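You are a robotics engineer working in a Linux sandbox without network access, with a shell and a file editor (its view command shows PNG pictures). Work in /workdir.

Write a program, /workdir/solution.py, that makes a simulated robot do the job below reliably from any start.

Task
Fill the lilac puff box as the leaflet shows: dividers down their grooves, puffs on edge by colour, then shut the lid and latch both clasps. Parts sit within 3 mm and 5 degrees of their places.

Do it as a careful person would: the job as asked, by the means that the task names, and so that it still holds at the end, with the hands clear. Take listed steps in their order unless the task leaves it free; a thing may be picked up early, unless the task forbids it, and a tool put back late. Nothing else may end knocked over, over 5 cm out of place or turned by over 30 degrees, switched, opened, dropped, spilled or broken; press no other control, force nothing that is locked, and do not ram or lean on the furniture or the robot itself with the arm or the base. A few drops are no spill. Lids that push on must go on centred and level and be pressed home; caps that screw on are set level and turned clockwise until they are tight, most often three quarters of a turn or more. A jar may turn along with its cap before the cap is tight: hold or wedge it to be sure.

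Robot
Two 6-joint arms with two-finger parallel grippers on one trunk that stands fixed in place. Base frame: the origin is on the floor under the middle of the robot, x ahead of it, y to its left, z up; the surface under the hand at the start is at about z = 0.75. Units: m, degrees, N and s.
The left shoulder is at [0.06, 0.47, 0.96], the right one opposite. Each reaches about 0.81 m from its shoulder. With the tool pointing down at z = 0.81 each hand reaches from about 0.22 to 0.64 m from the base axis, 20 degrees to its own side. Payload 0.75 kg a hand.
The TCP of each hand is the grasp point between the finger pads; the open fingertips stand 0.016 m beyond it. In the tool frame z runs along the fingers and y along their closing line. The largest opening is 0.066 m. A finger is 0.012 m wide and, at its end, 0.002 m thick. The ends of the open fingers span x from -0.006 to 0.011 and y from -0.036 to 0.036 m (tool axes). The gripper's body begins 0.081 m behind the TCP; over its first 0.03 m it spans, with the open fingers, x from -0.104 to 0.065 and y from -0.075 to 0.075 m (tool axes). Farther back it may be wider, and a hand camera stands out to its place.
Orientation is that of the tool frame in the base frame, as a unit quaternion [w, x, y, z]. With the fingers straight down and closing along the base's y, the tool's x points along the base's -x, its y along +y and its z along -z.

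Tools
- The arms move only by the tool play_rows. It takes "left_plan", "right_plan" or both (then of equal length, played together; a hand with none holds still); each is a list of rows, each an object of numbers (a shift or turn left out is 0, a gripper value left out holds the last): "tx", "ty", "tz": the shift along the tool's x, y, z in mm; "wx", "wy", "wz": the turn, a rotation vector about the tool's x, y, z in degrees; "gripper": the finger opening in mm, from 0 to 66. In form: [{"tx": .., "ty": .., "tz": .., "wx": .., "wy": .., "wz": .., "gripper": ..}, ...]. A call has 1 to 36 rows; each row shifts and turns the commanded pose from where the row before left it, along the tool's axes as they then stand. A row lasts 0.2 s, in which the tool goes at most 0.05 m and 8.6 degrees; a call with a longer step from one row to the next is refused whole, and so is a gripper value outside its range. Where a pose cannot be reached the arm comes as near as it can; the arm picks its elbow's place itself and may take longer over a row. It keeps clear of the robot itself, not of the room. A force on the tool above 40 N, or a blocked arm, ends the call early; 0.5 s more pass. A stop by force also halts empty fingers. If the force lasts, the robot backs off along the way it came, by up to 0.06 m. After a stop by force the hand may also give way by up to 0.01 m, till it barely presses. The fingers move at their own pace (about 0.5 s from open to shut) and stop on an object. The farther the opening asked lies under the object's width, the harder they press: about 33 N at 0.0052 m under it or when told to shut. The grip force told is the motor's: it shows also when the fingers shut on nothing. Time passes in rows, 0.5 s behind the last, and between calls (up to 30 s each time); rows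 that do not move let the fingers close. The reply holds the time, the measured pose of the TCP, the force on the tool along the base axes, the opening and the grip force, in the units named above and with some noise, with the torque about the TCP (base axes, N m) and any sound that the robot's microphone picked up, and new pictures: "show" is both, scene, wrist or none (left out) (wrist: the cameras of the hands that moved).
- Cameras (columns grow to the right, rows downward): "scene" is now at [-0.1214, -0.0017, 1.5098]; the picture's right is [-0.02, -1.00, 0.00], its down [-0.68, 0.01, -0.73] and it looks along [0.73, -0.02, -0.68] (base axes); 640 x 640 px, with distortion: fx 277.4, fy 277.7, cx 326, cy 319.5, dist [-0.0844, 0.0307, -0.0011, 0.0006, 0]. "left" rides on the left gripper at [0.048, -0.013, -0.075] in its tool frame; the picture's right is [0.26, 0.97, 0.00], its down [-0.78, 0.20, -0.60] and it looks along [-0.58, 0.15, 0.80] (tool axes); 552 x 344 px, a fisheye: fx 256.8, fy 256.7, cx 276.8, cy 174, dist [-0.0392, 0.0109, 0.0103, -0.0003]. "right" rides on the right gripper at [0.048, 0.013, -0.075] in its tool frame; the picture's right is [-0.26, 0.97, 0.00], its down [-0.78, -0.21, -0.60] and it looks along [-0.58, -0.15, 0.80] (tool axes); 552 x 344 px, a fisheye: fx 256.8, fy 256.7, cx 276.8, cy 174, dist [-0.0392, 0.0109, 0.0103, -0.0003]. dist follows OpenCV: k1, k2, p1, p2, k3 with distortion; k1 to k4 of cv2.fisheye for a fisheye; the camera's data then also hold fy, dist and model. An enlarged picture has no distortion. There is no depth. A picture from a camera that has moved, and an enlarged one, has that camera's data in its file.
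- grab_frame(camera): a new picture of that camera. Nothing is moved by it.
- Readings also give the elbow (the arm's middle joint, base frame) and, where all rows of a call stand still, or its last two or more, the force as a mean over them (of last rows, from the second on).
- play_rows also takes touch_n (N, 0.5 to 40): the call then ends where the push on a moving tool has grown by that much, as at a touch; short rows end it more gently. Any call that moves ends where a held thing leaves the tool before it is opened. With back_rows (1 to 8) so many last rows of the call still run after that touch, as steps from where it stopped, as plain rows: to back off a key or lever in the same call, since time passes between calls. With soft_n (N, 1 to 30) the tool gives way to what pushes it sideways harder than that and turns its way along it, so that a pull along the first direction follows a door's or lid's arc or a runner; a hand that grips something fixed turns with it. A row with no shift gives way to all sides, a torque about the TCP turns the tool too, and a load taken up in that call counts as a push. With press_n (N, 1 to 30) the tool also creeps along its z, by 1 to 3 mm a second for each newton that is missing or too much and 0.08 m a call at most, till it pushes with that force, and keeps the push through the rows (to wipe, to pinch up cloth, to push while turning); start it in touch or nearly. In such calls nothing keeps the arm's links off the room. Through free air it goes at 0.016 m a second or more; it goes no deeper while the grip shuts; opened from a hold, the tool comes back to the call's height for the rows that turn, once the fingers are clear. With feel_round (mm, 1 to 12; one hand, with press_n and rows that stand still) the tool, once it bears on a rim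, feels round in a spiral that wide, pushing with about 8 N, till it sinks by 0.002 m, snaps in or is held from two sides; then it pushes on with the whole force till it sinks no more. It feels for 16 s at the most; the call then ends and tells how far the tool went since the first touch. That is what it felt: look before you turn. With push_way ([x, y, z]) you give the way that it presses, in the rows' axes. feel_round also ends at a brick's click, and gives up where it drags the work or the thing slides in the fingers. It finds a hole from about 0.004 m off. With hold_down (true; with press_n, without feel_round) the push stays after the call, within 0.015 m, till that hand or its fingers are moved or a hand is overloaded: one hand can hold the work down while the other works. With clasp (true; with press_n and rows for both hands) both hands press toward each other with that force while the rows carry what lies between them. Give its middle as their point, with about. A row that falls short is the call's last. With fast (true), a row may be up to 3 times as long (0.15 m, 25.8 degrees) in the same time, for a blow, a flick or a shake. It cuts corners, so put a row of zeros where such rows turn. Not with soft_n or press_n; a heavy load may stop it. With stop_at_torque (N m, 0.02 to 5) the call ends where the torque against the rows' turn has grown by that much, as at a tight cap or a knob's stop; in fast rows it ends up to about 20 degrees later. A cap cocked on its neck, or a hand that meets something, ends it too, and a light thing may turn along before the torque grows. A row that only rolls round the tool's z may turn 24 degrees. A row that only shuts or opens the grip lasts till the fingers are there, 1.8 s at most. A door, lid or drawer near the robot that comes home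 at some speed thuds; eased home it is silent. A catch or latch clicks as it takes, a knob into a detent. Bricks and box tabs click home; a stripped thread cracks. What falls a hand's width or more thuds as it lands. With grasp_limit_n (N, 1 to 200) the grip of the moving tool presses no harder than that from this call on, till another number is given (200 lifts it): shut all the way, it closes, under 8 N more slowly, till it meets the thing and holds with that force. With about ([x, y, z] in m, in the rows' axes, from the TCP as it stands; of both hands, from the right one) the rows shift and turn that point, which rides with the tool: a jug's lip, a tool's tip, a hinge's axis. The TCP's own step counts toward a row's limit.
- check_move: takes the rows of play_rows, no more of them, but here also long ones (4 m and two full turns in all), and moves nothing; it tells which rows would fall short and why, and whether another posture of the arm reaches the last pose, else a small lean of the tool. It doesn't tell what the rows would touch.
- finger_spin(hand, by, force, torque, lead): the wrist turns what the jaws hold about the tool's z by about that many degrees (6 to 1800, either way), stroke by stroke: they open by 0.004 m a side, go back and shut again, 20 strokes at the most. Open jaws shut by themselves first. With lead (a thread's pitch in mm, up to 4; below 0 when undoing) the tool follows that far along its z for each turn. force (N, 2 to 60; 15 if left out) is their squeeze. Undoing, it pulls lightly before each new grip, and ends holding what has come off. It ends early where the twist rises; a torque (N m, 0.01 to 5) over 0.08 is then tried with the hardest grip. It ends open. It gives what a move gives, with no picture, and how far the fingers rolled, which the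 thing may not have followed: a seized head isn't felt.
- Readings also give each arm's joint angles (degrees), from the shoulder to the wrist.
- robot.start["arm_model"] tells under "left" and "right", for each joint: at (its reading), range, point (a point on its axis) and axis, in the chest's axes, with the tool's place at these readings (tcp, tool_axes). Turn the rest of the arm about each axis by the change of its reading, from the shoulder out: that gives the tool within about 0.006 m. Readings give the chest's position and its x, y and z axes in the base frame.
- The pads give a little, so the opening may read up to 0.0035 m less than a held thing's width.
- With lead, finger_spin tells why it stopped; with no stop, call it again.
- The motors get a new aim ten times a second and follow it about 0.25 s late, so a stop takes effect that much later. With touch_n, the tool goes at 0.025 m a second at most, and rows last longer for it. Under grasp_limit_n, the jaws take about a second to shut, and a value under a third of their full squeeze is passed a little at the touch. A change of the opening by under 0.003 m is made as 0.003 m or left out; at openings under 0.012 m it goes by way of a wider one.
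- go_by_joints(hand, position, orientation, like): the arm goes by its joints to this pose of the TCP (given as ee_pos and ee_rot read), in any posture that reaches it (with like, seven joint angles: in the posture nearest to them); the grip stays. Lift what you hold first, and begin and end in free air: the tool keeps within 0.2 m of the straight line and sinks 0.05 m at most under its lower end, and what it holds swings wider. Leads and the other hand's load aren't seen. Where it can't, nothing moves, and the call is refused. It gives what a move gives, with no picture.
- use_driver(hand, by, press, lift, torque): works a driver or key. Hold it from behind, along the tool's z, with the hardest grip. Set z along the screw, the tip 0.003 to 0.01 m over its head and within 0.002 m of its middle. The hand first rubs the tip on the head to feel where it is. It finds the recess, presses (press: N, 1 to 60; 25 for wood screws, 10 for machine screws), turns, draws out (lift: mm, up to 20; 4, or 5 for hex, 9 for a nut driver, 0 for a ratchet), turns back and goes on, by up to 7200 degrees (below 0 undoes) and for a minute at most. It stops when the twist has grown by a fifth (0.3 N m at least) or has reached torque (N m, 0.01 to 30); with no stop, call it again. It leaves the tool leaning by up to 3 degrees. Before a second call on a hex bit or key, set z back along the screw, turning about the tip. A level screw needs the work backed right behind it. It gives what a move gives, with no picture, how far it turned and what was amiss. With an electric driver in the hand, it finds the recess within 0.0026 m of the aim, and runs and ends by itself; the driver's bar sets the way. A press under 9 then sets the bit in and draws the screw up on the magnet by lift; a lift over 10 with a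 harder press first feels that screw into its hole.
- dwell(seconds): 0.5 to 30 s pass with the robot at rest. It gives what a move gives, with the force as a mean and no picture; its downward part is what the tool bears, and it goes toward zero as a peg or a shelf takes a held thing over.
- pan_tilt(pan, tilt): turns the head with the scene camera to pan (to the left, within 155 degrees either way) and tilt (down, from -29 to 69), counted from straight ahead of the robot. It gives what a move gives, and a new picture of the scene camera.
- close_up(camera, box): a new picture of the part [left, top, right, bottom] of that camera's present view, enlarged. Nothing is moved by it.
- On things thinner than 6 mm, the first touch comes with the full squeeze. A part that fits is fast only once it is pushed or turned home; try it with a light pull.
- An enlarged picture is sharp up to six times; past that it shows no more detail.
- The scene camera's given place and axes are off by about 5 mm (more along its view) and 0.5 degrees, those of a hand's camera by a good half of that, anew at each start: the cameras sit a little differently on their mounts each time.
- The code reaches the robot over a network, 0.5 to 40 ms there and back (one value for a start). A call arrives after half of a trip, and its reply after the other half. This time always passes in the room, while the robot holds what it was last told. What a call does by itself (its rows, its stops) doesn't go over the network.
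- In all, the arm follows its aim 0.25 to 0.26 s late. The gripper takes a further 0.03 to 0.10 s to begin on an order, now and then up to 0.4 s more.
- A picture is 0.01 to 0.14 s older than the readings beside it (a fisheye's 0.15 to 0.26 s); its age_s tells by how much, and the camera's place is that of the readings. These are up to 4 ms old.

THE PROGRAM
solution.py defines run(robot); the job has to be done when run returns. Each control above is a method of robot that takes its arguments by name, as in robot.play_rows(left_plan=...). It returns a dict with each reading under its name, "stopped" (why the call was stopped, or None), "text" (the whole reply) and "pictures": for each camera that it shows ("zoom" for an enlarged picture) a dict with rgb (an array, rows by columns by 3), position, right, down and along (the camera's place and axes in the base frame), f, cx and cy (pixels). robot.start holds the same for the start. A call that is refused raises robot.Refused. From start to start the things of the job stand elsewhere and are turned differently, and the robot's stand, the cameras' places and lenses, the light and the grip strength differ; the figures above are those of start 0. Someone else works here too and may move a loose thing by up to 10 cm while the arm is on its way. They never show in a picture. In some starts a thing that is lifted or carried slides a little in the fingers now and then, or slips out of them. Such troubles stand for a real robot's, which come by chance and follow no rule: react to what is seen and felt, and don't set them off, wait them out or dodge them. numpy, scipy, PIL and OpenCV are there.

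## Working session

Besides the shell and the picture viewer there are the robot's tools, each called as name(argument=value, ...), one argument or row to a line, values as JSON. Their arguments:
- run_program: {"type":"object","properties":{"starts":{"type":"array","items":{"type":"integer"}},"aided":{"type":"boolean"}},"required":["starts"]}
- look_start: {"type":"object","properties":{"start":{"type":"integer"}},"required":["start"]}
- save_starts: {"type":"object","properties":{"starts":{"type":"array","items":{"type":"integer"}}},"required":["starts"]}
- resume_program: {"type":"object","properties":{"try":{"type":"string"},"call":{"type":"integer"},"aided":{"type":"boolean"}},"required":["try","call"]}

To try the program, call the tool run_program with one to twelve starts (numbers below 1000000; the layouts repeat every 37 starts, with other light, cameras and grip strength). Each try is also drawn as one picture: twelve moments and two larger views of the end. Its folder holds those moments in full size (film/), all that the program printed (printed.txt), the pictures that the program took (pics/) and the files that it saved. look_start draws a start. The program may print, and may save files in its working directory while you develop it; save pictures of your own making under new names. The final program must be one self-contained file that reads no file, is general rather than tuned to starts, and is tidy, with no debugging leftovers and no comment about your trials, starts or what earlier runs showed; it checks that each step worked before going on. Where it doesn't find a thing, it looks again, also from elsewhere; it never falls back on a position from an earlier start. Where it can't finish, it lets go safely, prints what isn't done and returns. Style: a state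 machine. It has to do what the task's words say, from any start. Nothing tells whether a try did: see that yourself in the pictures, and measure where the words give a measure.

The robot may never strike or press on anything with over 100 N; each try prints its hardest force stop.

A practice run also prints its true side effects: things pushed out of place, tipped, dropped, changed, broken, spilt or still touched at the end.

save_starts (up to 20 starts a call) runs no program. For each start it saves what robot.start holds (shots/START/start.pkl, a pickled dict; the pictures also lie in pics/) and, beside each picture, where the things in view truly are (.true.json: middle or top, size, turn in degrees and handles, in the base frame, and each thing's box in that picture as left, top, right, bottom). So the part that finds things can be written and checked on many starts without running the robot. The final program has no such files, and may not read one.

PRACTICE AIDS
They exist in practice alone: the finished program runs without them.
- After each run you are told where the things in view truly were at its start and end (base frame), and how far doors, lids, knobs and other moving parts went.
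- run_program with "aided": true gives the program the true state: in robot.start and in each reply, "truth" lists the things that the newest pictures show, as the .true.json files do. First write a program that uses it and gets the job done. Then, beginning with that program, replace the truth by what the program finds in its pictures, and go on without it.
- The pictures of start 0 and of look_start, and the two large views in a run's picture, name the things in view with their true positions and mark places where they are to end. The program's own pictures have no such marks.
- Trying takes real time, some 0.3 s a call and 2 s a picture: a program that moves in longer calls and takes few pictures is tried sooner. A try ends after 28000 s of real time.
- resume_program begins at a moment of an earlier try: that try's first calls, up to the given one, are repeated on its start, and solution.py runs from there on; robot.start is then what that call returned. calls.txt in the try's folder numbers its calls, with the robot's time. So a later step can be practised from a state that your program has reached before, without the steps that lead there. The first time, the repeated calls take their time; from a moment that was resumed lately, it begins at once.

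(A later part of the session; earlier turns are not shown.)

```bash
cd /workdir && sed -n 420,610p src/job.py
```

```text
        def goal():
            tips = apply(inv(arm.held) @ TIP, [(-0.005, 0, 0), (0.005, 0, 0)])[:, 2].min()
            drop = np.clip(RIM_HEIGHT - 0.002 - SEAT_HEIGHT - tips, 0.003, 0.013)
            return self.place(k) @ shift(-drift[0], -drift[1], drop) @ inv(arm.held)

        self.look(self.box, needed=False)
        arm.glide(goal())
        for _ in range(4):
            arm.settle(goal(), 0.0008)
            arm.ease(STILL)
            self.look(self.box, needed=False)
            if arm.off_by(goal()) < 0.0011:
                break
        log('AT', arm.name, k, fmt(inv(self.place(k)) @ arm.tool @ arm.held))
        arm.release(0.017)
        self.box.puffs[k] = None
        arm.rise(0.09)
        arm.wait(1.5)
        self.measure_puffs(k, self.look(self.box))
        return self.choose

    def check_puffs(self):
        """Looks at a puff that may have moved."""
        k = min(k for k, T in self.box.puffs.items() if T is None)
        arm, tilt = easiest(self.arms, self.place(k))
        self.use(arm).grip(0.03)
        self.measure_puffs(k, self.approach(self.box, lambda: hand_at(raised(self.place(k), 0.1), tilt)))
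        return self.choose

    def measure_puffs(self, k, view):
        """Notes how the puffs of a compartment stand to their places; one that isn't there has strayed."""
        puffs = self.box.puffs
        for j in {k, k ^ 1} & set(puffs):
            puff = Puff(PLACES[j][0])
            seen = self.arm.spot(puff, [self.place(j) @ shift(x) for x in (0, -0.011, 0.011)], view, SEATED)
            if seen is None:
                del puffs[j]
                self.strays.append(Dropped(puff, self.place(j)))
            else:
                puffs[j] = inv(self.place(j)) @ seen
            log('SEEN', self.arm.name, j, seen is not None and fmt(puffs[j]))

    def misplaced(self):
        return [k for k, T in self.box.puffs.items() if self.attempts['puff', k] < 3
                and (np.linalg.norm(T[:2, 3]) > PUFF_TOLERANCE or T[1, 1] < np.cos(np.radians(3.8)))]

    def lift_misplaced(self):
        """Takes a puff again by its faces; it stands on a flat now, and so it will come down as it is held."""
        box, k = self.box, self.misplaced()[0]
        self.attempts['puff', k] += 1
        arm, tilt = easiest([self.placer(k)], self.place(k))
        puff, P, side = Puff(PLACES[k][0]), box.puffs[k], (-1) ** k
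        log('CORRECT', k, fmt(P))

        def above(height, room):
            """The grip, kept off the divider by some room."""
            return self.place(k) @ pinch(shift(P[0, 3], side * min(side * P[1, 3], -room), height), tilt)

        self.use(arm).grip(0.0175)
        if (arm.tool @ TIP)[2, 3] > TABLE + 0.1:
            self.approach(box, lambda: above(0.07, 0))
        arm.glide(above(0.014, 0.0003))
        self.look(box, needed=False)
        arm.settle(above(0.014, 0.0003), 0.0008)
        box.puffs.update({j: None for j in (k, k ^ 1) if j in box.puffs})
        arm.glide(above(0.009, 0.0003), above(0.001, 0.0015), step=0.003)
        arm.settle(above(0.001, 0.0015), 0.0015, 2)
        log('    down', fmt(inv(self.place(k)) @ arm.tool @ TIP @ DOWN))
        if (inv(self.place(k)) @ arm.tool @ TIP)[2, 3] > PUFF_GRIP + 0.004:
            return self.choose
        if not arm.take(puff, self.place(k) @ shift(P[0, 3])):
            arm.grip(0.0175)
            return self.choose
        del box.puffs[k]
        self.goal, puff.placer, puff.drift = k, arm.name, (0, 0)
        arm.glide(shift(z=0.012) @ arm.tool)
        return self.drop_puff

    # ------------------------------------------------------------ states: parts that have strayed

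    def find_stray(self):
        stray = self.strays.pop()
        log('Trouble: DROP', fmt(inv(self.box.pose) @ stray.place), 'base', fmt(stray.place))
        self.arm.grip(0.05)
        self.arm.rise(CRUISE)
        with suppress(Trouble):
            self.look(self.box)
        if isinstance(stray.part, Divider):
            self.box.dividers.add(self.goal)
        else:
            k = min((k for k in range(12) if PLACES[k][0] == stray.part.colour and k not in self.box.puffs), key=lambda k: abs(k - self.goal))
            self.box.puffs[k] = np.eye(4)
        return self.choose

    # ------------------------------------------------------------ states: lid and clasps

    def lid_sweep(self, arm, tilt, first, last):
        """Tool poses that go down beside the open lid's end, under it, and with it over its top."""
        side = SIDE[arm.name]
        angles = np.array([165, 150, 130, 110, 90, 75, 60, 45, 30])
        clear = np.interp(angles, (30, 60, 130), (0.01, 0.014, 0.018))
        points = [(0.12, 0.165, 0.12), (0.12, 0.16, 0.06), (0.12, 0.155, 0.03), (0.12, 0.117, 0.03)]
        points += [apply(lid_pose(a), (-0.017, 0.117, 0.0692 + c)) for a, c in zip(angles, clear)]
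        headings = np.interp([180] * 4 + list(angles), (60, 150), (last, first))
        return [hand_at(self.box.pose @ flat_pose(x, side * y, z, side * h), tilt) for (x, y, z), h in zip(points, headings)]

    def shut_lid(self):
        """Lifts the lid by its end with the shut fingers and carries it over its top."""
        box = self.box
        self.spend('shutting the lid', 4)

        def cost(way):
            arm, tilt, first, last = way
            unusual = (58 - tilt) / 2 + ((first + 62) / 12) ** 2 + ((last + 80) / 15) ** 2 + 3 * (arm is self.right)
            return unusual + 1000 * strain(arm.name, *self.lid_sweep(*way))

        way = min(product(self.arms, (58, 52), range(-94, -37, 8), (-70, -80, -92, -102)), key=cost)
        log('LID', way[0].name, way[1:], cost(way))
        arm, end = self.use(way[0]), shift(0.03, 0.09 * SIDE[way[0].name], CRUISE)
        arm.grip(0.0, grasp_limit_n=200)
        self.approach(box, lambda: hand_at(box.pose @ end, easiest([arm], box.pose @ end)[1]))
        arm.travel(*self.lid_sweep(*way)[:2])
        self.look(box, needed=False)
        for T in self.lid_sweep(*way)[2:]:
            arm.glide(T)
        box.lid = 0
        arm.rise(0.16)
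        return self.latch

    def latch(self):
        """One finger holds the lid down while the other squeezes the clasp home."""
        box = self.box
        k = min(set(range(len(CLASPS))) - box.latched)
        attempt = self.spend('latching clasp %d' % k, 5)

        def straddle(arm, lean, x, z):
            side = SIDE[arm.name]
            fingers = shift(x, CLASPS[k] + 0.004 * side, z) @ turn('y', -21) @ shift(-0.033) @ turn('z', -90 * side)
            return hand_at(box.pose @ fingers, lean)

        def cost(way):
            return way[1] / 10 + 1000 * strain(way[0].name, straddle(*way, -0.008, 0.14), straddle(*way, -0.006, 0.07))

        arm, lean = min(product(self.arms if k == 0 else self.arms[::-1], (10, 20, 30, 40)), key=cost)
        log('LATCH', k, arm.name, lean, cost((arm, lean)))

        def front():
            arm.travel(straddle(arm, lean, -0.008, 0.14))
            view = arm.picture()
            if not arm.locate(box, view, wide=True):
                raise Trouble('the shut box does not show')
            return box.clasp_front(view, arm.tool @ arm.mount, CLASPS[k])

        self.use(arm).rise(0.13)
        arm.head_for(box)
        arm.grip(0.066, grasp_limit_n=200)
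        out = front()
        log('    front', out)
        if out is None:
            box.lid = 180.0
            raise Trouble('no clasp shows at the front of the box')
        arm.glide(straddle(arm, lean, -0.008, 0.1), step=0.02)
        self.look(box, needed=False)
        arm.glide(straddle(arm, lean, -0.007, 0.085))
        arm.glide(straddle(arm, lean, -0.006, 0.074))
        arm.clicks = 0
        with suppress(Trouble):
            arm.send([STILL] * 10, press_n=min(21 + 3 * attempt, 30), push_way=list(-arm.tool[2, :3]))
            for opening in (62, 59, 56, 53, 50):
                arm.send([{'gripper': float(opening)}])
                log('    ', opening, arm.width, arm.reply[arm.name + '_gripper_force'], arm.force)
                if arm.clicks:
                    break
        with suppress(Trouble):
            arm.send([{'gripper': 66.0}])
        arm.lose_track()
        arm.rise(0.095)
        out = front()
        log('    front', out)
        if out is not None and out < (0.067 if arm.clicks else 0.063):
            box.latched.add(k)
        return self.choose


def run(robot):
    Job(robot).run()
```

```bash
cd /workdir && cat src/geo.py src/track.py
```

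```text
from collections import Counter
from contextlib import suppress
from functools import cached_property
from itertools import product

import cv2
import numpy as np
from scipy.optimize import linear_sum_assignment
from scipy.spatial.transform import Rotation as Rot

# ---------------------------------------------------------------- rigid motions

def rot(axis, degrees):
    i, j = {'x': (1, 2), 'y': (2, 0), 'z': (0, 1)}[axis]
    R = np.eye(3)
    R[i, i] = R[j, j] = np.cos(np.radians(degrees))
    R[j, i] = np.sin(np.radians(degrees))
    R[i, j] = -R[j, i]
    return R


def pose(R=np.eye(3), p=(0, 0, 0)):
    T = np.eye(4)
    T[:3, :3] = R
    T[:3, 3] = p
    return T


def shift(x=0.0, y=0.0, z=0.0):
    return pose(p=(x, y, z))


def turn(axis, degrees):
    return pose(rot(axis, degrees))


def inv(T):
    return pose(T[:3, :3].T, -T[:3, :3].T @ T[:3, 3])


def apply(T, points):
    return np.asarray(points, float) @ T[:3, :3].T + T[:3, 3]


def from_vec(v):
    """Pose from three shifts (m) and a rotation vector (rad)."""
    return pose(Rot.from_rotvec(v[3:6]).as_matrix(), v[:3])


def to_vec(T):
    return np.r_[T[:3, 3], Rot.from_matrix(T[:3, :3]).as_rotvec()]


def yaw_of(T):
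    return float(np.degrees(np.arctan2(-T[0, 1], T[1, 1])))


def flat_pose(x, y, z, yaw):
    return pose(rot('z', yaw), (x, y, z))


def unit(v):
    v = np.asarray(v, float)
    return v / np.linalg.norm(v, axis=-1, keepdims=True)


DOWN = pose(np.diag([-1.0, 1.0, -1.0]))

# ---------------------------------------------------------------- arm kinematics

SIDE = {'left': 1.0, 'right': -1.0}
UPPER_ARM = (0.05955, 0.3)
FOREARM = 0.3
HAND = 0.1998
JOINT_LOW = np.radians([-175, -104, 2, -175, -105, -175])
JOINT_HIGH = np.radians([175, 70, 178, 175, 126, 175])
EASY_LOW = np.radians([-171, -100, 6, -110, 18, -171])
EASY_HIGH = np.radians([171, 66, 174, 110, 122, 171])
TIP = shift(0.0038, 0, 0.0164)
HAND_OUTLINE = np.array([(x, s * y, z) for x, y in ((0.025, 0.075), (-0.03, 0.075), (0.07, 0.02), (-0.104, 0.02))
                         for s in (-1, 1) for z in (-0.081, -0.111)])


def shoulder(name):
    return np.array([0.06, 0.47 * SIDE[name], 0.96])


def forward(name, q):
    c, s = np.cos(q), np.sin(q)
    rz = lambda i: np.array([[c[i], -s[i], 0], [s[i], c[i], 0], [0, 0, 1]])
    ry = lambda i: np.array([[c[i], 0, s[i]], [0, 1, 0], [-s[i], 0, c[i]]])
    upper = rz(0) @ ry(1)
    fore = upper @ ry(2)
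    tool = fore @ rz(3) @ ry(4) @ rz(5)
    p = shoulder(name) + upper @ [UPPER_ARM[0], 0, UPPER_ARM[1]] + FOREARM * fore[:, 2] + HAND * tool[:, 2]
    return pose(tool, p)


def wrist_reach(name, T):
    return float(np.linalg.norm(T[:3, 3] - HAND * T[:3, 2] - shoulder(name)))


def inverse(name, T):
    """Joint angles (elbow up, wrist bent down) for a tool pose, whatever their limits."""
    w = T[:3, 3] - HAND * T[:3, 2] - shoulder(name)
    upper, bend = np.hypot(*UPPER_ARM), np.arctan2(*UPPER_ARM)
    c = np.clip((w @ w - upper ** 2 - FOREARM ** 2) / (2 * upper * FOREARM), -1, 1)
    elbow = np.arccos(c)
    q = np.zeros(6)
    q[0] = np.arctan2(w[1], w[0])
    q[1] = np.arctan2(np.hypot(w[0], w[1]), w[2]) - np.arctan2(FOREARM * np.sin(elbow), upper + FOREARM * c) - bend
    q[2] = elbow + bend
    M = (rot('z', np.degrees(q[0])) @ rot('y', np.degrees(q[1] + q[2]))).T @ T[:3, :3]
    q[3] = np.arctan2(M[1, 2], M[0, 2])
    q[4] = np.arccos(np.clip(M[2, 2], -1, 1))
    q[5] = np.arctan2(M[2, 1], -M[2, 0])
    return q


def strain(name, *poses):
    """How far the worst of these tool poses lies beyond an arm's easy reach, or too near the robot's own body."""
    worst = 0.0
    for T in poses:
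        q, hand = inverse(name, T), apply(T, HAND_OUTLINE)
        trunk = np.minimum(0.16 - hand[:, 0], 0.93 - hand[:, 2])
        base = np.minimum(0.1 - np.linalg.norm(hand[:, :2] - shoulder(name)[:2], axis=1), 1.0 - hand[:, 2])
        joints = np.maximum(EASY_LOW - q, q - EASY_HIGH)
        worst = max(worst, wrist_reach(name, T) - 0.588, trunk.max(), base.max(), 0.1 * joints.max())
    return worst


def hand_at(T, tilt=0.0):
    """The tool pose with the fingertips at a frame's origin, closing along its y, the wrist leaning toward its -x."""
    return T @ turn('y', -tilt) @ DOWN @ inv(TIP)

# ---------------------------------------------------------------- pictures

class View:
    """A picture with its camera model; T is the camera's pose as the robot reads it."""

    def __init__(self, picture, cast=None):
        self.cast = cast
        self.rgb = picture['rgb']
        self.h, self.w = self.rgb.shape[:2]
        axes = np.column_stack([picture[k] for k in ('right', 'down', 'along')])
        u, _, vt = np.linalg.svd(axes)
        self.T = pose(u @ vt, picture['position'])
        self.f = np.array([picture['f'], picture.get('fy', picture['f'])], float)
        self.c = np.array([picture['cx'], picture['cy']], float)
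        self.model = picture.get('model')
        self.dist = np.array(picture.get('dist', ()), float)

    def distort(self, xy):
        r2 = np.sum(xy * xy, -1, keepdims=True)
        k = self.dist
        if self.model == 'fisheye':
            r = np.sqrt(r2) + 1e-12
            t = np.arctan(r)
            return xy / r * t * (1 + t * t * (k[0] + t * t * (k[1] + t * t * (k[2] + t * t * k[3]))))
        if self.model and len(k):
            x, y = xy[..., :1], xy[..., 1:]
            skew = np.concatenate([2 * k[2] * x * y + k[3] * (r2 + 2 * x * x),
                                   k[2] * (r2 + 2 * y * y) + 2 * k[3] * x * y], -1)
            return xy * (1 + r2 * (k[0] + r2 * (k[1] + r2 * k[4]))) + skew
        return xy

    def pixels(self, points):
        """Pixels of points that are given in the camera's own frame."""
        points = np.asarray(points, float)
        return self.distort(points[..., :2] / np.maximum(points[..., 2:], 1e-3)) * self.f + self.c

    def project(self, points):
        return self.pixels(apply(inv(self.T), points))

    def rays(self, uv):
        """Directions of pixels in the camera's own frame."""
        want = (np.asarray(uv, float) - self.c) / self.f
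        xy = want.copy()
        if self.model:
            for _ in range(30):
                gain = 1 + np.sum(xy * xy, -1, keepdims=True) if self.model == 'fisheye' else 1
                xy = xy + (want - self.distort(xy)) * np.sqrt(gain)
        return np.concatenate([xy, np.ones_like(xy[..., :1])], -1)

    def on_plane(self, uv, z):
        d = self.rays(uv) @ self.T[:3, :3].T
        return self.T[:3, 3] + d * (z - self.T[2, 3]) / d[..., 2:]

    @cached_property
    def smooth(self):
        return cv2.GaussianBlur(self.rgb.astype(np.float32), (0, 0), 0.7)

    @cached_property
    def white(self):
        """The colour of the pale table top."""
        rgb = self.smooth[::4, ::4].reshape(-1, 3) + 1
        top = rgb.max(1)
        pale = rgb[rgb.min(1) > 0.8 * top]
        pale = pale if len(pale) > 100 else rgb
        pale = pale[pale.max(1) >= np.percentile(pale.max(1), 60)]
        if self.cast is not None:
            return self.cast * np.median(pale[:, 1]) / self.cast[1]
        blue = pale[:, 2] / pale[:, 1]
        return np.median(pale[blue <= np.percentile(blue, 60)], 0)

    @cached_property
    def grey(self):
        """Brightness, with the table at 1."""
        return (self.smooth / self.white).max(2)

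    @cached_property
    def hidden(self):
        """Where the black robot covers the picture."""
        rgb = self.smooth / self.white
        dark = (self.grey < 0.42) & (self.grey - rgb.min(2) < 0.2 * self.grey + 0.03)
        dark = cv2.morphologyEx(dark.astype(np.uint8), cv2.MORPH_OPEN, np.ones((5, 5), np.uint8))
        return cv2.dilate(dark, np.ones((5, 5), np.uint8)) > 0

    @cached_property
    def logs(self):
        return np.log(self.smooth / self.white + 0.025).astype(np.float32)

    @cached_property
    def hue(self):
        """Logarithms of red and of blue over green, zero on the table."""
        return self.logs[..., [0, 2]] - self.logs[..., 1:2]

    @cached_property
    def tint(self):
        return np.where(self.hidden[..., None], np.float32('nan'), self.hue)

    @cached_property
    def shade(self):
        shade = np.log(self.grey + 0.025).astype(np.float32)
        shade[self.hidden] = np.nan
        return shade

    @cached_property
    def lilac(self):
        return np.ascontiguousarray(self.tint[..., 1])

    @cached_property
    def plastic(self):
        """The lilac tint, unknown on things of a strong colour."""
        strong = (np.linalg.norm(self.hue - np.float32([0.04, 0.1]), axis=2) > 0.27).astype(np.uint8)
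        strong = cv2.dilate(cv2.morphologyEx(strong, cv2.MORPH_OPEN, np.ones((3, 3), np.uint8)), np.ones((5, 5), np.uint8))
        return np.where(strong > 0, np.float32('nan'), self.lilac)

    @cached_property
    def wood(self):
        return self.tint[..., 0] - self.tint[..., 1]

# ---------------------------------------------------------------- fitting line models to pictures

RANDOM = np.random.default_rng(0)


def sample(image, uv, border=np.nan):
    uv = np.asarray(uv, np.float32)
    flat = uv.reshape(uv.shape[0], -1, 2)
    out = cv2.remap(image, flat[..., 0], flat[..., 1], cv2.INTER_LINEAR,
                    borderMode=cv2.BORDER_CONSTANT, borderValue=(border,) * 4)
    return out.reshape(uv.shape[:-1] + image.shape[2:])


def line_points(a, b, spacing):
    """Points along a straight piece, each with the piece's direction."""
    a, b = np.asarray(a, float), np.asarray(b, float)
    n = max(1, int(round(np.linalg.norm(b - a) / spacing)))
    s = (np.arange(n)[:, None] + 0.5) / n
    return np.hstack([a + s * (b - a), np.tile(unit(b - a), (n, 1))])


def profiles(view, image, points, tangents, reach, step=0.5, along=2.0):
    """Picture values across model lines (camera frame): pixels, normals, offsets, values."""
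    uv = view.pixels(points)
    t = unit(view.pixels(points + 1e-4 * tangents) - uv + 1e-9)
    n = np.column_stack([-t[:, 1], t[:, 0]])
    offsets = np.arange(-reach, reach + step / 2, step)
    grid = uv[:, None] + offsets[None, :, None] * n[:, None]
    values = np.mean([sample(image, grid + s * along * t[:, None]) for s in (-1, -0.5, 0, 0.5, 1)], 0)
    return uv, n, offsets, values


def window_mean(values, offsets, low, high):
    """Means of each profile over [offset + low, offset + high]; low and high are per profile."""
    step = offsets[1] - offsets[0]
    bad = np.isnan(values)
    stack = np.dstack([np.cumsum(np.where(bad, 0, values), 1), np.cumsum(bad, 1)]).astype(np.float32)
    rows = np.arange(len(values))[:, None] + np.zeros(len(offsets))

    def at(d):
        return sample(stack, np.dstack([np.arange(len(offsets)) - 0.5 + d[:, None] / step, rows]))

    total = at(high) - at(low)
    return np.where(total[..., 1] < 0.01, total[..., 0] * step / (high - low)[:, None], np.nan)


def find_ridges(view, image, T, lines, width, reach, faint):
    """How well a bright line shows at each distance from the model's lines."""
    points, tangents = apply(T, lines[:, :3]), lines[:, 3:6] @ T[:3, :3].T
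    w = np.clip(width * view.f[0] / np.maximum(points[:, 2], 0.02), 1.5, 30)
    side = np.maximum(w / 2, 1.5)
    uv, n, offsets, values = profiles(view, image, points, tangents, np.ceil(reach + w.max() + 3))
    middle = window_mean(values, offsets, -w / 2, w / 2)
    before = window_mean(values, offsets, -w / 2 - side, -w / 2)
    after = window_mean(values, offsets, w / 2, w / 2 + side)
    score = np.sqrt(np.clip(middle - before, 0, None) * np.clip(middle - after, 0, None))
    return evidence(lines, uv, n, score[:, np.abs(offsets) <= reach] / faint)


def find_steps(view, image, T, lines, reach, faint):
    """How much the value rises toward the side that columns 6 to 8 name; of colours, how much they differ."""
    points, tangents = apply(T, lines[:, :3]), lines[:, 3:6] @ T[:3, :3].T
    uv, n, offsets, values = profiles(view, image, points, tangents, np.ceil(reach + 5))
    w = np.full(len(points), 2.0)
    rises = [window_mean(v, offsets, 0 * w, w) - window_mean(v, offsets, -w, 0 * w)
             for v in np.atleast_3d(values).transpose(2, 0, 1)]
    if image.ndim == 3:
        score = np.linalg.norm(rises, axis=0)
    else:
        inward = view.pixels(points + 1e-4 * lines[:, 6:9] @ T[:3, :3].T) - uv
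        score = rises[0] * np.sign(np.sum(inward * n, 1))[:, None]
    return evidence(lines, uv, n, score[:, np.abs(offsets) <= reach] / faint)


def evidence(lines, uv, n, score):
    """A row for each model point in view: the point, its pixel, its normal, then scores by half pixels."""
    rows = np.column_stack([lines[:, :3], uv, n, np.clip(np.nan_to_num(score), 0, None)])
    return rows[np.isfinite(score[:, score.shape[1] // 2])]


def best_peaks(rows):
    """A row for each model point: the point, the pixel of its best peak, the normal, a weight."""
    score = rows[:, 7:]
    offsets = (np.arange(score.shape[1]) - score.shape[1] // 2) / 2
    inner = score[:, 1:-1]
    peak = (inner >= score[:, :-2]) & (inner > score[:, 2:])
    k = np.argmax(peak * inner * (1 - 0.3 * (offsets[1:-1] / offsets[-1]) ** 2), 1) + 1
    i = np.arange(len(score))
    a, b, c = score[i, k - 1], score[i, k], score[i, k + 1]
    found = peak[i, k - 1] & (b > 1)
    place = found * (offsets[k] + 0.25 * (a - c) / np.minimum(a - 2 * b + c, -1e-9))
    return np.column_stack([rows[:, :3], rows[:, 3:5] + place[:, None] * rows[:, 5:7], rows[:, 5:7],
                            found * np.clip(b / 4, 0, 1)])


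def misses(view, T, found):
    return np.sum((view.pixels(apply(T, found[:, :3])) - found[:, 3:5]) * found[:, 5:7], 1)


def slopes(function, x):
    value = function(x)
    return value, np.stack([(function(x + 1e-6 * e) - value) / 1e-6 for e in np.eye(len(x))], -1)


def draw_steps(J, sigma, spread, count):
    """Random steps, the first of them zero, that move a model's pixels by about spread."""
    cover = np.linalg.inv(J.T @ J * (3 / len(J) / spread ** 2) + np.diag(1 / sigma ** 2))
    steps = RANDOM.normal(size=(count, len(sigma))) @ np.linalg.cholesky(cover).T
    steps[0] = 0
    return steps


class Fit:
    """Fits numbers x, known to within sigma, so that a model at place(x) meets its edges in a view."""

    def __init__(self, view, edges, place, sigma, reach, start=None):
        self.view, self.edges, self.place, self.sigma = view, edges, place, sigma
        self.x = np.zeros(len(sigma)) if start is None else start
        while reach > 4:
            self.scan(reach)
            reach = np.ceil(reach / 2.5)
        for reach in (4, 3, 2.5):
            self.refine(reach)
        self.T = place(self.x)
        self.met = (np.abs(misses(view, self.T, self.found)) < 1.0) & (self.found[:, 7] > 0)
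        self.count = int(self.met.sum())
        self.share = self.count / max(len(self.found), 1)

    def scan(self, reach):
        """Draws ever closer rounds of trials that gather the most edge strength."""
        rows = self.edges(self.view, self.place(self.x), reach)
        if len(rows) < 6:
            return
        J = slopes(lambda x: misses(self.view, self.place(x), rows), self.x)[1]
        strength = np.clip(rows[:, 7:] / 4, 0, 1).astype(np.float32)
        middle, step = strength.shape[1] // 2, np.zeros(len(self.x))
        for spread in reach * np.array([0.5, 0.5, 0.3, 0.2, 0.1, 0.05]):
            scores = cv2.GaussianBlur(strength, (0, 0), 0.5 + spread / 3, sigmaY=1e-3)
            scores[:, [0, -1]] = 0
            trials = step + draw_steps(J, self.sigma, spread, 1500)
            at = np.clip(np.rint(2 * trials @ J.T).astype(int) + middle, 0, 2 * middle)
            gathered = scores[np.arange(len(J)), at].sum(1)
            step = trials[np.argmax(gathered - 0.3 * np.sum(((self.x + trials) / self.sigma) ** 2, 1))]
        self.x = self.x + step

    def refine(self, reach):
        self.found = found = best_peaks(self.edges(self.view, self.place(self.x), reach))
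        prior = 1 / (2 * self.sigma) ** 2
        for _ in range(3):
            r, J = slopes(lambda x: misses(self.view, self.place(x), found), self.x)
            w = found[:, 7] / (1 + (r / (reach / 2.5)) ** 2) ** 2
            self.cover = np.linalg.inv(J.T @ (J * w[:, None]) + np.diag(prior))
            self.x = self.x - self.cover @ (J.T @ (w * r) + prior * self.x)

    def doubt(self, function):
        """The largest standard error of a point that depends on the fitted numbers."""
        J = slopes(function, self.x)[1]
        return float(np.sqrt(np.linalg.eigvalsh(J @ self.cover @ J.T).max()))


def search(view, thing, place, sigma, count):
    """Draws trials of numbers x for the best cover of a thing's colour patch: x and a score up to 1."""
    colouring = np.nan_to_num(thing.colouring(view) - 0.5).astype(np.float32)
    x = np.zeros(len(sigma))
    for spread in (60, 30, 15, 8, 4):
        points, signs = thing.patch(inv(place(x))[:3, 3])
        uv, J = slopes(lambda x: view.pixels(apply(place(x), points)), x)
        near = np.all(np.abs(uv - [view.w / 2, view.h / 2]) < 0.6 * view.w, 1) & (apply(place(x), points)[:, 2] > 0.03)
        if near.sum() < 10:
            return x, 0.0
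        steps = draw_steps(J[near].reshape(-1, len(x)), sigma, spread, count)
        blurred = cv2.GaussianBlur(colouring, (0, 0), 1 + spread / 15)
        scores = sample(blurred, uv[near] + np.tensordot(steps, J[near], (1, 2)), 0.0) @ signs[near]
        x = x + steps[np.argmax(scores - 0.001 * np.sum(((x + steps) / sigma) ** 2, 1))]
    return x, scores.max()
```

```bash
cd /workdir && cat src/things.py
```

```text
# ---------------------------------------------------------------- the things, in their own frames

TABLE = 0.75
GROOVES = [0.088, 0.044, 0.0, -0.044, -0.088]
SEAT_HEIGHT = 0.031
RIM_HEIGHT = 0.058
CLASPS = [0.075, -0.075]
PUFF_RADIUS = 0.027
PUFF_TINTS = {'brown': (0.40, -0.21), 'purple': (0.28, 0.64), 'pink': (0.73, 0.23),
              'yellow': (0.20, -1.27), 'green': (-0.60, -0.44), 'blue': (-0.50, 0.30)}
RIBBON_WIDTH = 26
FACET = 22.5
LEAFLET_ORDER = ['brown', 'purple', 'pink', 'yellow', 'green', 'blue']
PLACES = [(colour, 0.11 - 0.044 * k + side) for k, colour in enumerate(LEAFLET_ORDER) for side in (0.0088, -0.0088)]
HINGE = shift(0.053, 0, 0.0582)


def edge_points(a, b, inward, spacing):
    side = line_points(a, b, spacing)
    return np.hstack([side, np.tile(inward, (len(side), 1))])


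def frame_lines(half_x, half_y, z, gap, spacing):
    """The four straight sides of a level rectangle, with inward directions."""
    sides = [((s * half_x, gap - half_y, z), (s * half_x, half_y - gap, z), (-s, 0, 0)) for s in (-1, 1)]
    sides += [((gap - half_x, s * half_y, z), (half_x - gap, s * half_y, z), (0, -s, 0)) for s in (-1, 1)]
    return np.vstack([edge_points(*side, spacing) for side in sides])


def moved_lines(T, lines):
    return np.hstack([apply(T, lines[:, :3])] + [lines[:, k:k + 3] @ T[:3, :3].T for k in range(3, lines.shape[1], 3)])


def lid_pose(angle):
    return HINGE @ turn('y', angle) @ inv(HINGE)


def stepped_outline(eye, steps):
    """The outline of a stack of slabs; steps are (half x, half y, z) of their edges."""
    lines = []
    for axis, s in ((0, -1), (0, 1), (1, -1), (1, 1)):
        step = max(steps, key=lambda e: (e[axis] - s * eye[axis]) / (eye[2] - e[2]))
        a, b, inward = np.array(step, float), np.array(step, float), np.zeros(3)
        a[axis] = b[axis] = s * step[axis]
        b[1 - axis] -= 0.004
        a[1 - axis] = -b[1 - axis]
        inward[axis] = -s
        lines.append(edge_points(a, b, inward, 0.006))
    return np.vstack(lines)


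def hull_lines(eye, corners, spacing):
    """The outline of a convex body as the eye sees it, with inward directions."""
    rays = unit(corners - eye)
    axes = np.linalg.svd(rays.mean(0)[None])[2]
    seen = rays @ axes[1:].T / np.maximum(rays @ unit(rays.mean(0)), 0.05)[:, None]
    hull = corners[cv2.convexHull(seen.astype(np.float32), returnPoints=False)[:, 0]]
    lines = np.vstack([line_points(a, b, spacing) for a, b in zip(hull, np.roll(hull, -1, 0))])
    return np.hstack([lines, unit(corners.mean(0) - lines[:, :3])])


def corners_of(xs, ys, zs):
    return np.array([(x, y, z) for x in xs for y in ys for z in zs], float)


def band_lines(eye, centre, count=48):
    """The part of a puff's dark band that faces the eye; the puff's axis is y."""
    a = np.linspace(0, 2 * np.pi, count, endpoint=False)
    out = np.column_stack([np.cos(a), 0 * a, np.sin(a)])
    points = centre + PUFF_RADIUS * out
    lines = np.hstack([points, np.column_stack([-np.sin(a), 0 * a, np.cos(a)])])
    return lines[np.sum(unit(eye - points) * out, 1) > 0.4]


PUFF_SHAPE = (0.0222, 0.0045, 0.008)


def puff_outline(eye, count=56):
    """Points, directions and inward normals of a puff's outline as the eye sees it."""
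    flat, round_, half = PUFF_SHAPE
    sight = unit(-eye)
    u = unit(np.cross(sight, [1e-3, 1, 0]))
    a = np.linspace(0, 2 * np.pi, 720, endpoint=False)[:, None]
    across = np.cos(a) * u + np.sin(a) * np.cross(sight, u)
    n = across
    for _ in range(4):
        stretched = n * [round_, half, round_]
        points = flat * unit(n * [1, 0, 1] + 1e-9) + unit(stretched) * [round_, half, round_]
        size = np.sum(points * across, 1) / (np.linalg.norm(eye) + points @ sight)
        n = unit(across - size[:, None] * sight)
    seen = (points - eye) / ((points - eye) @ sight)[:, None]
    run = np.r_[0, np.cumsum(np.linalg.norm(np.diff(seen, axis=0), axis=1))]
    run = run / run[-1] + 1.5 * a[:, 0] / (2 * np.pi)
    at = np.linspace(0, run[-1], count, endpoint=False)
    points, n = (np.column_stack([np.interp(at, run, c) for c in v.T]) for v in (points, n))
    return np.hstack([points, unit(np.cross(n, points - eye)), -n])


def form(part, x):
    """A part's small move by six numbers, and the change of its thickness by a seventh."""
    return from_vec(x) @ np.diag([1, part.squash + x[6], 1, 1])


class Divider:
    """A plate that the hand's camera sees almost edge on: its first picture, taken at a known depth, tells how
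    it lies between the pads, and later ones how it has slid in their plane."""
    name = 'divider'
    thinnest, thickest, squash = 0.0005, 0.004, 0.95
    play = np.r_[0.002, 0.0005, 0.00002, np.radians([0.7, 0.7, 0.5]), 0.15]
    later_play = np.r_[0.002, 0.00002, 0.002, np.radians([0.02, 2, 0.02]), 0.1]
    half = np.array([0.0465, 0.00115, 0.027])

    def edges(self, view, T, reach):
        eye, (x, y, z) = inv(T)[:3, 3], self.half
        s = np.sign(eye[1])
        sides = [((0.005 - x, d, z), (x - 0.005, d, z), 0.003) for d in (-y, y)]
        sides += [((0.002 - x, s * y, -z), (x - 0.002, s * y, -z), 0.003)]
        for end in (-x, x):
            sides.append(((end, s * y, 0.002 - z), (end, s * y, z - 0.005), 0.002))
            if eye[0] / end > 1.1:
                sides.append(((end, -s * y, 0.002 - z), (end, -s * y, z - 0.005), 0.002))
                sides.append(((end, -y / 3, -z), (end, y / 3, -z), 0.0002))
        lines = np.vstack([line_points(*side) for side in sides])
        return find_steps(view, np.dstack([3 * view.tint, view.shade]), T, lines, reach, 0.04)


class Puff:
    """A foam disc whose axis is y; a grip makes it thinner."""
    thinnest, thickest = 0.005, 0.018
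    play = later_play = np.r_[0.002, 0.0007, 0.002, np.radians([1.5, 0.01, 1.5]), 0.1]

    def __init__(self, colour):
        self.colour, self.name, self.squash = colour, colour + ' puff', 0.97

    def likeness(self, view):
        want = np.float32(PUFF_TINTS[self.colour])
        size = np.linalg.norm(want)
        along, across = view.hue @ want / size, view.hue @ (want[::-1] * np.float32([1, -1])) / size
        return (np.minimum(along, size) - np.minimum(np.abs(across), 0.5)) / size

    def colouring(self, view):
        return np.clip(self.likeness(view), 0, 1)

    def patch(self, eye):
        return patch_of(puff_outline(eye), 0.0015)

    def edges(self, view, T, reach):
        eye = np.linalg.inv(T)[:3, 3]
        outline = find_steps(view, self.likeness(view), T, puff_outline(eye), reach, 0.05)
        band = find_ridges(view, -view.logs.max(2), T, band_lines(eye, np.zeros(3), 72), 0.002, reach, 0.08)
        return np.vstack([outline, band])

    def ribbon(self, view, T):
        """The angle about the axis at which the ribbon breaks the dark band, or None."""
        eye = inv(T)[:3, 3]
        angles = np.degrees(np.arctan2(eye[0], eye[2])) + np.arange(-52, 45, 0.5)
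        a, y = np.radians(angles), np.array([[-0.55], [-0.4], [0.4], [0.55], [-0.1], [0.0], [0.1]])
        r = PUFF_SHAPE[0] + PUFF_SHAPE[1] * np.sqrt(1 - y * y)
        rim = np.dstack([r * np.sin(a), PUFF_SHAPE[2] * self.squash * y + 0 * a, r * np.cos(a)])
        strip = sample(view.logs.max(2), view.pixels(apply(T, rim)))
        plain = np.nan_to_num(0.5 - np.clip((strip[:4].mean(0) - strip[4:].mean(0)) / 0.45, 0, 1))
        scores = np.convolve(plain, np.ones(2 * RIBBON_WIDTH + 1))
        return angles[0] + (scores.argmax() - RIBBON_WIDTH) / 2 if scores.max() > 3 else None


def patch_of(outline, margin):
    """Points just inside and just outside an outline, with their signs."""
    points = [outline[::3, :3] + d * margin * outline[::3, 6:9] for d in (1, 3, -1, -3)]
    return np.vstack(points), np.repeat([1, 1, -1, -1], len(points[0])) / (2 * len(points[0]))


def finger_lines(eye, opening):
    """The outline of both fingertips in the tool frame, with inward directions."""
    lines = []
    for s in (-1, 1):
        y = s * (opening / 2 - 0.00013)
        near, far = np.array([0.0088, y + s * 0.0017, 0.0164]), np.array([-0.0012, y, 0.0164])
        pieces = [(near, near + 0.026 * np.array([0.189, s * 0.459, -1]), (-1, 0, 0))]
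        if s * (y - eye[1]) > 0.004:
            pieces += [(far, far + 0.026 * np.array([-0.354, s * 0.097, -1]), (0, s, 0)),
                       (far + [0.001, 0, 0], far + [0.009, 0, 0], (0, s, 0))]
        lines += [edge_points(a, b, inward, np.linalg.norm(b - a) / 12)[1:] for a, b, inward in pieces]
    return np.vstack(lines)


class Box:
    name = 'box'
    turns = range(-75, 76, 15)

    def __init__(self):
        self.pose, self.lid, self.dividers, self.puffs, self.latched = None, 180.0, set(), {}, set()
        rim, lid_rim = frame_lines(0.0489, 0.13315, 0.0565, 0.007, 0.004), frame_lines(0.0489, 0.1332, 0.06015, 0.007, 0.007)
        self.rim, self.lid_rim = (lines[self.plain(lines)] for lines in (rim, lid_rim))
        self.ribs = np.vstack([line_points((x, y + d, 0.005), (x, y + d, 0.045), 0.007)
                               for x in (-0.0446, 0.0446) for y in GROOVES for d in (-0.003, 0.003)])

    @staticmethod
    def plain(lines):
        """Which points of a rim are clear of the catches and the hinges."""
        x, y = lines[:, 0], np.abs(lines[:, 1])
        catch = (x < -0.048) & (np.abs(y - 0.075) < 0.016)
        hinge = (x > 0.048) & ((y < 0.012) | (np.abs(y - 0.096) < 0.012))
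        return ~catch & ~hinge

    def colouring(self, view):
        return np.clip(view.lilac / 0.09, 0, 1) * (np.abs(view.tint[..., 0] - 0.05) < 0.15)

    def patch(self, eye):
        body = stepped_outline(eye, [(0.05, 0.134, 0.0), (0.05, 0.134, 0.058)])
        if self.lid > 150:
            lid = stepped_outline(eye - [0.106, 0, 0], [(0.05, 0.134, 0.047), (0.05, 0.134, 0.058)])
            body = np.vstack([body[body[:, 6] >= 0], moved_lines(shift(0.106), lid[lid[:, 6] <= 0])])
        return patch_of(body, 0.006)

    def edges(self, view, T, reach):
        return (self.open_edges if self.lid else self.shut_edges)(view, T, reach)

    def divider_offset(self, view, camera, k):
        """How far from its seat a divider's top edge shows to a camera that stands beside it, or None."""
        T = inv(camera) @ self.pose
        eye = inv(T)[:3, 3]
        y = GROOVES[k] + np.sign(GROOVES[k] - eye[1]) * Divider.half[1]
        top = edge_points((-0.04, y, RIM_HEIGHT), (0.04, y, RIM_HEIGHT), (0, eye[1] - y, 0), 0.003)
        reach = np.ceil(0.004 * view.f[0] / np.linalg.norm(top[:, :3].mean(0) - eye))
        found = best_peaks(find_steps(view, -view.lilac, T, top, reach, 0.02))
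        rays = view.rays(found[found[:, 7] > 0, 3:5]) @ T[:3, :3]
        offsets = eye[1] + rays[:, 1] * (RIM_HEIGHT - eye[2]) / rays[:, 2] - y
        return float(np.percentile(np.abs(offsets), 60)) if len(offsets) >= 8 else None

    def clasp_front(self, view, camera, y):
        """How far out from the box's middle a yellow clasp stands, or None if none shows."""
        C = inv(self.pose) @ camera
        rays = view.rays(np.argwhere((view.hue[..., 1] < -0.5) & (view.grey > 0.2))[:, ::-1]) @ C[:3, :3].T
        points = C[:3, 3] + rays * (0.046 - C[2, 3]) / rays[:, 2:]
        out = -points[(np.abs(points[:, 1] - y) < 0.009) & (np.abs(points[:, 0] + 0.075) < 0.025), 0]
        return float(np.percentile(out, 99)) if len(out) > 100 else None

    def shut_edges(self, view, T, reach):
        corners = np.vstack([corners_of((-x, x), (-y, y), (z,)) for x, y, z in (
            (0.0506, 0.131, 0), (0.048, 0.1338, 0), (0.0502, 0.1325, 0.0715), (0.0475, 0.1353, 0.0715))])
        beads = np.vstack([line_points((-0.0487, -0.125, z), (-0.0487, 0.125, z), 0.008) for z in (0.0565, 0.0694)])
        plain = np.where(np.isnan(view.plastic), np.float32('nan'), view.shade)
        return np.vstack([find_steps(view, view.plastic, T, hull_lines(inv(T)[:3, 3], corners, 0.005), reach, 0.02),
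                          find_ridges(view, plain, T, beads, 0.003, reach, 0.02)])

    def open_edges(self, view, T, reach):
        eye = inv(T)[:3, 3]
        outside = np.sum((eye - self.rim[:, :3]) * -self.rim[:, 6:9], 1)
        grazing = np.abs(outside) < 0.25 * (eye[2] - 0.0565)
        lines = np.vstack([self.rim[~grazing], moved_lines(lid_pose(self.lid), self.lid_rim)])
        found = [find_ridges(view, view.plastic, T, lines, 0.0035, reach, 0.015)]
        if grazing.any():
            clean = self.rim[grazing]
            clean[:, 6:9] *= np.where(outside[grazing] > 0, -1, 1)[:, None]
            clean[:, :3] -= 0.00183 * clean[:, 6:9]
            found.append(find_steps(view, view.plastic, T, clean, reach, 0.012))
        sight = np.abs(eye - self.ribs[:, :3])
        ribs = self.ribs[(sight[:, 1] < 0.7 * sight[:, 0]) & (sight[:, 0] > 0.3 * sight[:, 2])]
        if len(ribs) and view.f[0] / np.linalg.norm(eye) > 1200:
            found.append(find_ridges(view, view.plastic, T, ribs, 0.0018, reach, 0.012))
        if self.dividers:
            tops = [line_points((-0.036, GROOVES[k], 0.058), (0.036, GROOVES[k], 0.058), 0.012) for k in self.dividers]
            found.append(find_ridges(view, view.shade, T, np.vstack(tops), 0.0023, reach, 0.06))
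        return np.vstack(found)


class Stand:
    """A stepped wooden plate with slots."""
    turns = range(-75, 91, 15)

    def __init__(self):
        self.pose, self.full = None, set(range(len(self.slots)))

    def colouring(self, view):
        strength = np.linalg.norm(view.tint, axis=2)
        return np.clip(np.maximum(view.wood / 0.25, strength / 0.2 - 1.5), 0, 1)

    def patch(self, eye):
        return patch_of(stepped_outline(eye, self.steps), 0.005)

    def edges(self, view, T, reach):
        plate = find_steps(view, view.wood, T, stepped_outline(inv(T)[:3, 3], self.steps), reach, 0.05)
        return np.vstack([plate, self.contents(view, T, reach)]) if self.full else plate


class Rack(Stand):
    name = 'rack'
    steps = [(0.0695, 0.1093, 0.0), (0.0695, 0.1093, 0.008), (0.0595, 0.098, 0.02)]
    slots = [np.array([0.0, y, 0.035]) for y in (0.076, 0.038, 0.0, -0.038, -0.076)]

    def contents(self, view, T, reach):
        tops = [line_points(self.slots[k] + [-0.042, 0, 0.027], self.slots[k] + [0.042, 0, 0.027], 0.006)
                for k in self.full]
        return find_ridges(view, view.shade, T, np.vstack(tops), 0.002, reach, 0.06)


class Tray(Stand):
    name = 'tray'
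    steps = [(0.1215, 0.1092, 0.0), (0.1215, 0.1092, 0.008), (0.1115, 0.099, 0.02)]
    slots = [np.array([x, y, 0.035]) for x in (-0.08, 0.0, 0.08) for y in (0.078, 0.026, -0.026, -0.078)]
    colours = None

    def contents(self, view, T, reach):
        bands = np.vstack([band_lines(inv(T)[:3, 3], self.slots[k], 36) for k in self.full])
        return find_ridges(view, -view.shade, T, bands[bands[:, 2] > 0.025], 0.003, reach, 0.08)

    def sort_colours(self, view, camera):
        """Tells each slot's colour from a picture of the full tray, two puffs to a colour."""
        T = inv(camera) @ self.pose
        tints = []
        for slot in self.slots:
            band = band_lines(inv(T)[:3, 3], slot)[:, :3]
            rim = band[band[:, 2] > 0.035]
            uv = view.pixels(apply(T, np.vstack([rim + [0, d, 0] for d in (-0.004, 0.004)])))
            seen = sample(view.tint, uv[None])[0]
            seen = seen[np.isfinite(seen[:, 0])]
            tints.append(np.median(seen, 0) if len(seen) > 3 else (np.nan, np.nan))
        wanted = np.array([PUFF_TINTS[colour] for colour, _ in PLACES])
        cost = np.nan_to_num(np.linalg.norm(np.array(tints)[:, None] - wanted, axis=2), nan=0.5)
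        self.colours = [PLACES[k][0] for k in linear_sum_assignment(cost)[1]]


def planar(x):
    return flat_pose(x[0], x[1], 0, np.degrees(x[2]))


def find_on_table(view, thing, others):
    """The thing's pose on the table, away from others, from a picture of the head camera; or None."""
    xs, ys = np.arange(0.1, 0.8, 0.01), np.arange(-0.7, 0.7, 0.01)
    grid = np.dstack(np.meshgrid(xs, ys, indexing='ij') + (np.full((len(xs), len(ys)), TABLE + 0.02),))
    amount = cv2.GaussianBlur(np.nan_to_num(sample(thing.colouring(view), view.project(grid))), (0, 0), 5)
    for other in others:
        amount[np.linalg.norm(grid - other.pose[:3, 3], axis=2) < 0.15] = 0
    if thing.pose is not None:
        amount[np.linalg.norm(grid - thing.pose[:3, 3], axis=2) > 0.18] = 0
    trials = []
    for _ in range(3 if thing.pose is None else 1):
        centre = grid[np.unravel_index(amount.argmax(), amount.shape)]
        amount[np.linalg.norm(grid - centre, axis=2) < 0.17] = 0
        for yaw in thing.turns:
            seed = flat_pose(centre[0], centre[1], TABLE, yaw)
            x, score = search(view, thing, lambda x: inv(view.T) @ seed @ planar(x), np.array([0.04, 0.03, 0.1]), 500)
            trials.append((score, seed @ planar(x)))
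    best = None
    for score, seed in sorted(trials, key=lambda t: -t[0])[:4]:
        fit = Fit(view, thing.edges, lambda x: inv(view.T) @ seed @ planar(x) @ shift(z=x[3]),
                  np.array([0.01, 0.01, 0.05, 0.002]), 8)
        if score > 0.45 and fit.share > 0.2 and (best is None or fit.count > best[0]):
            best = fit.count, seed @ planar(fit.x)
```

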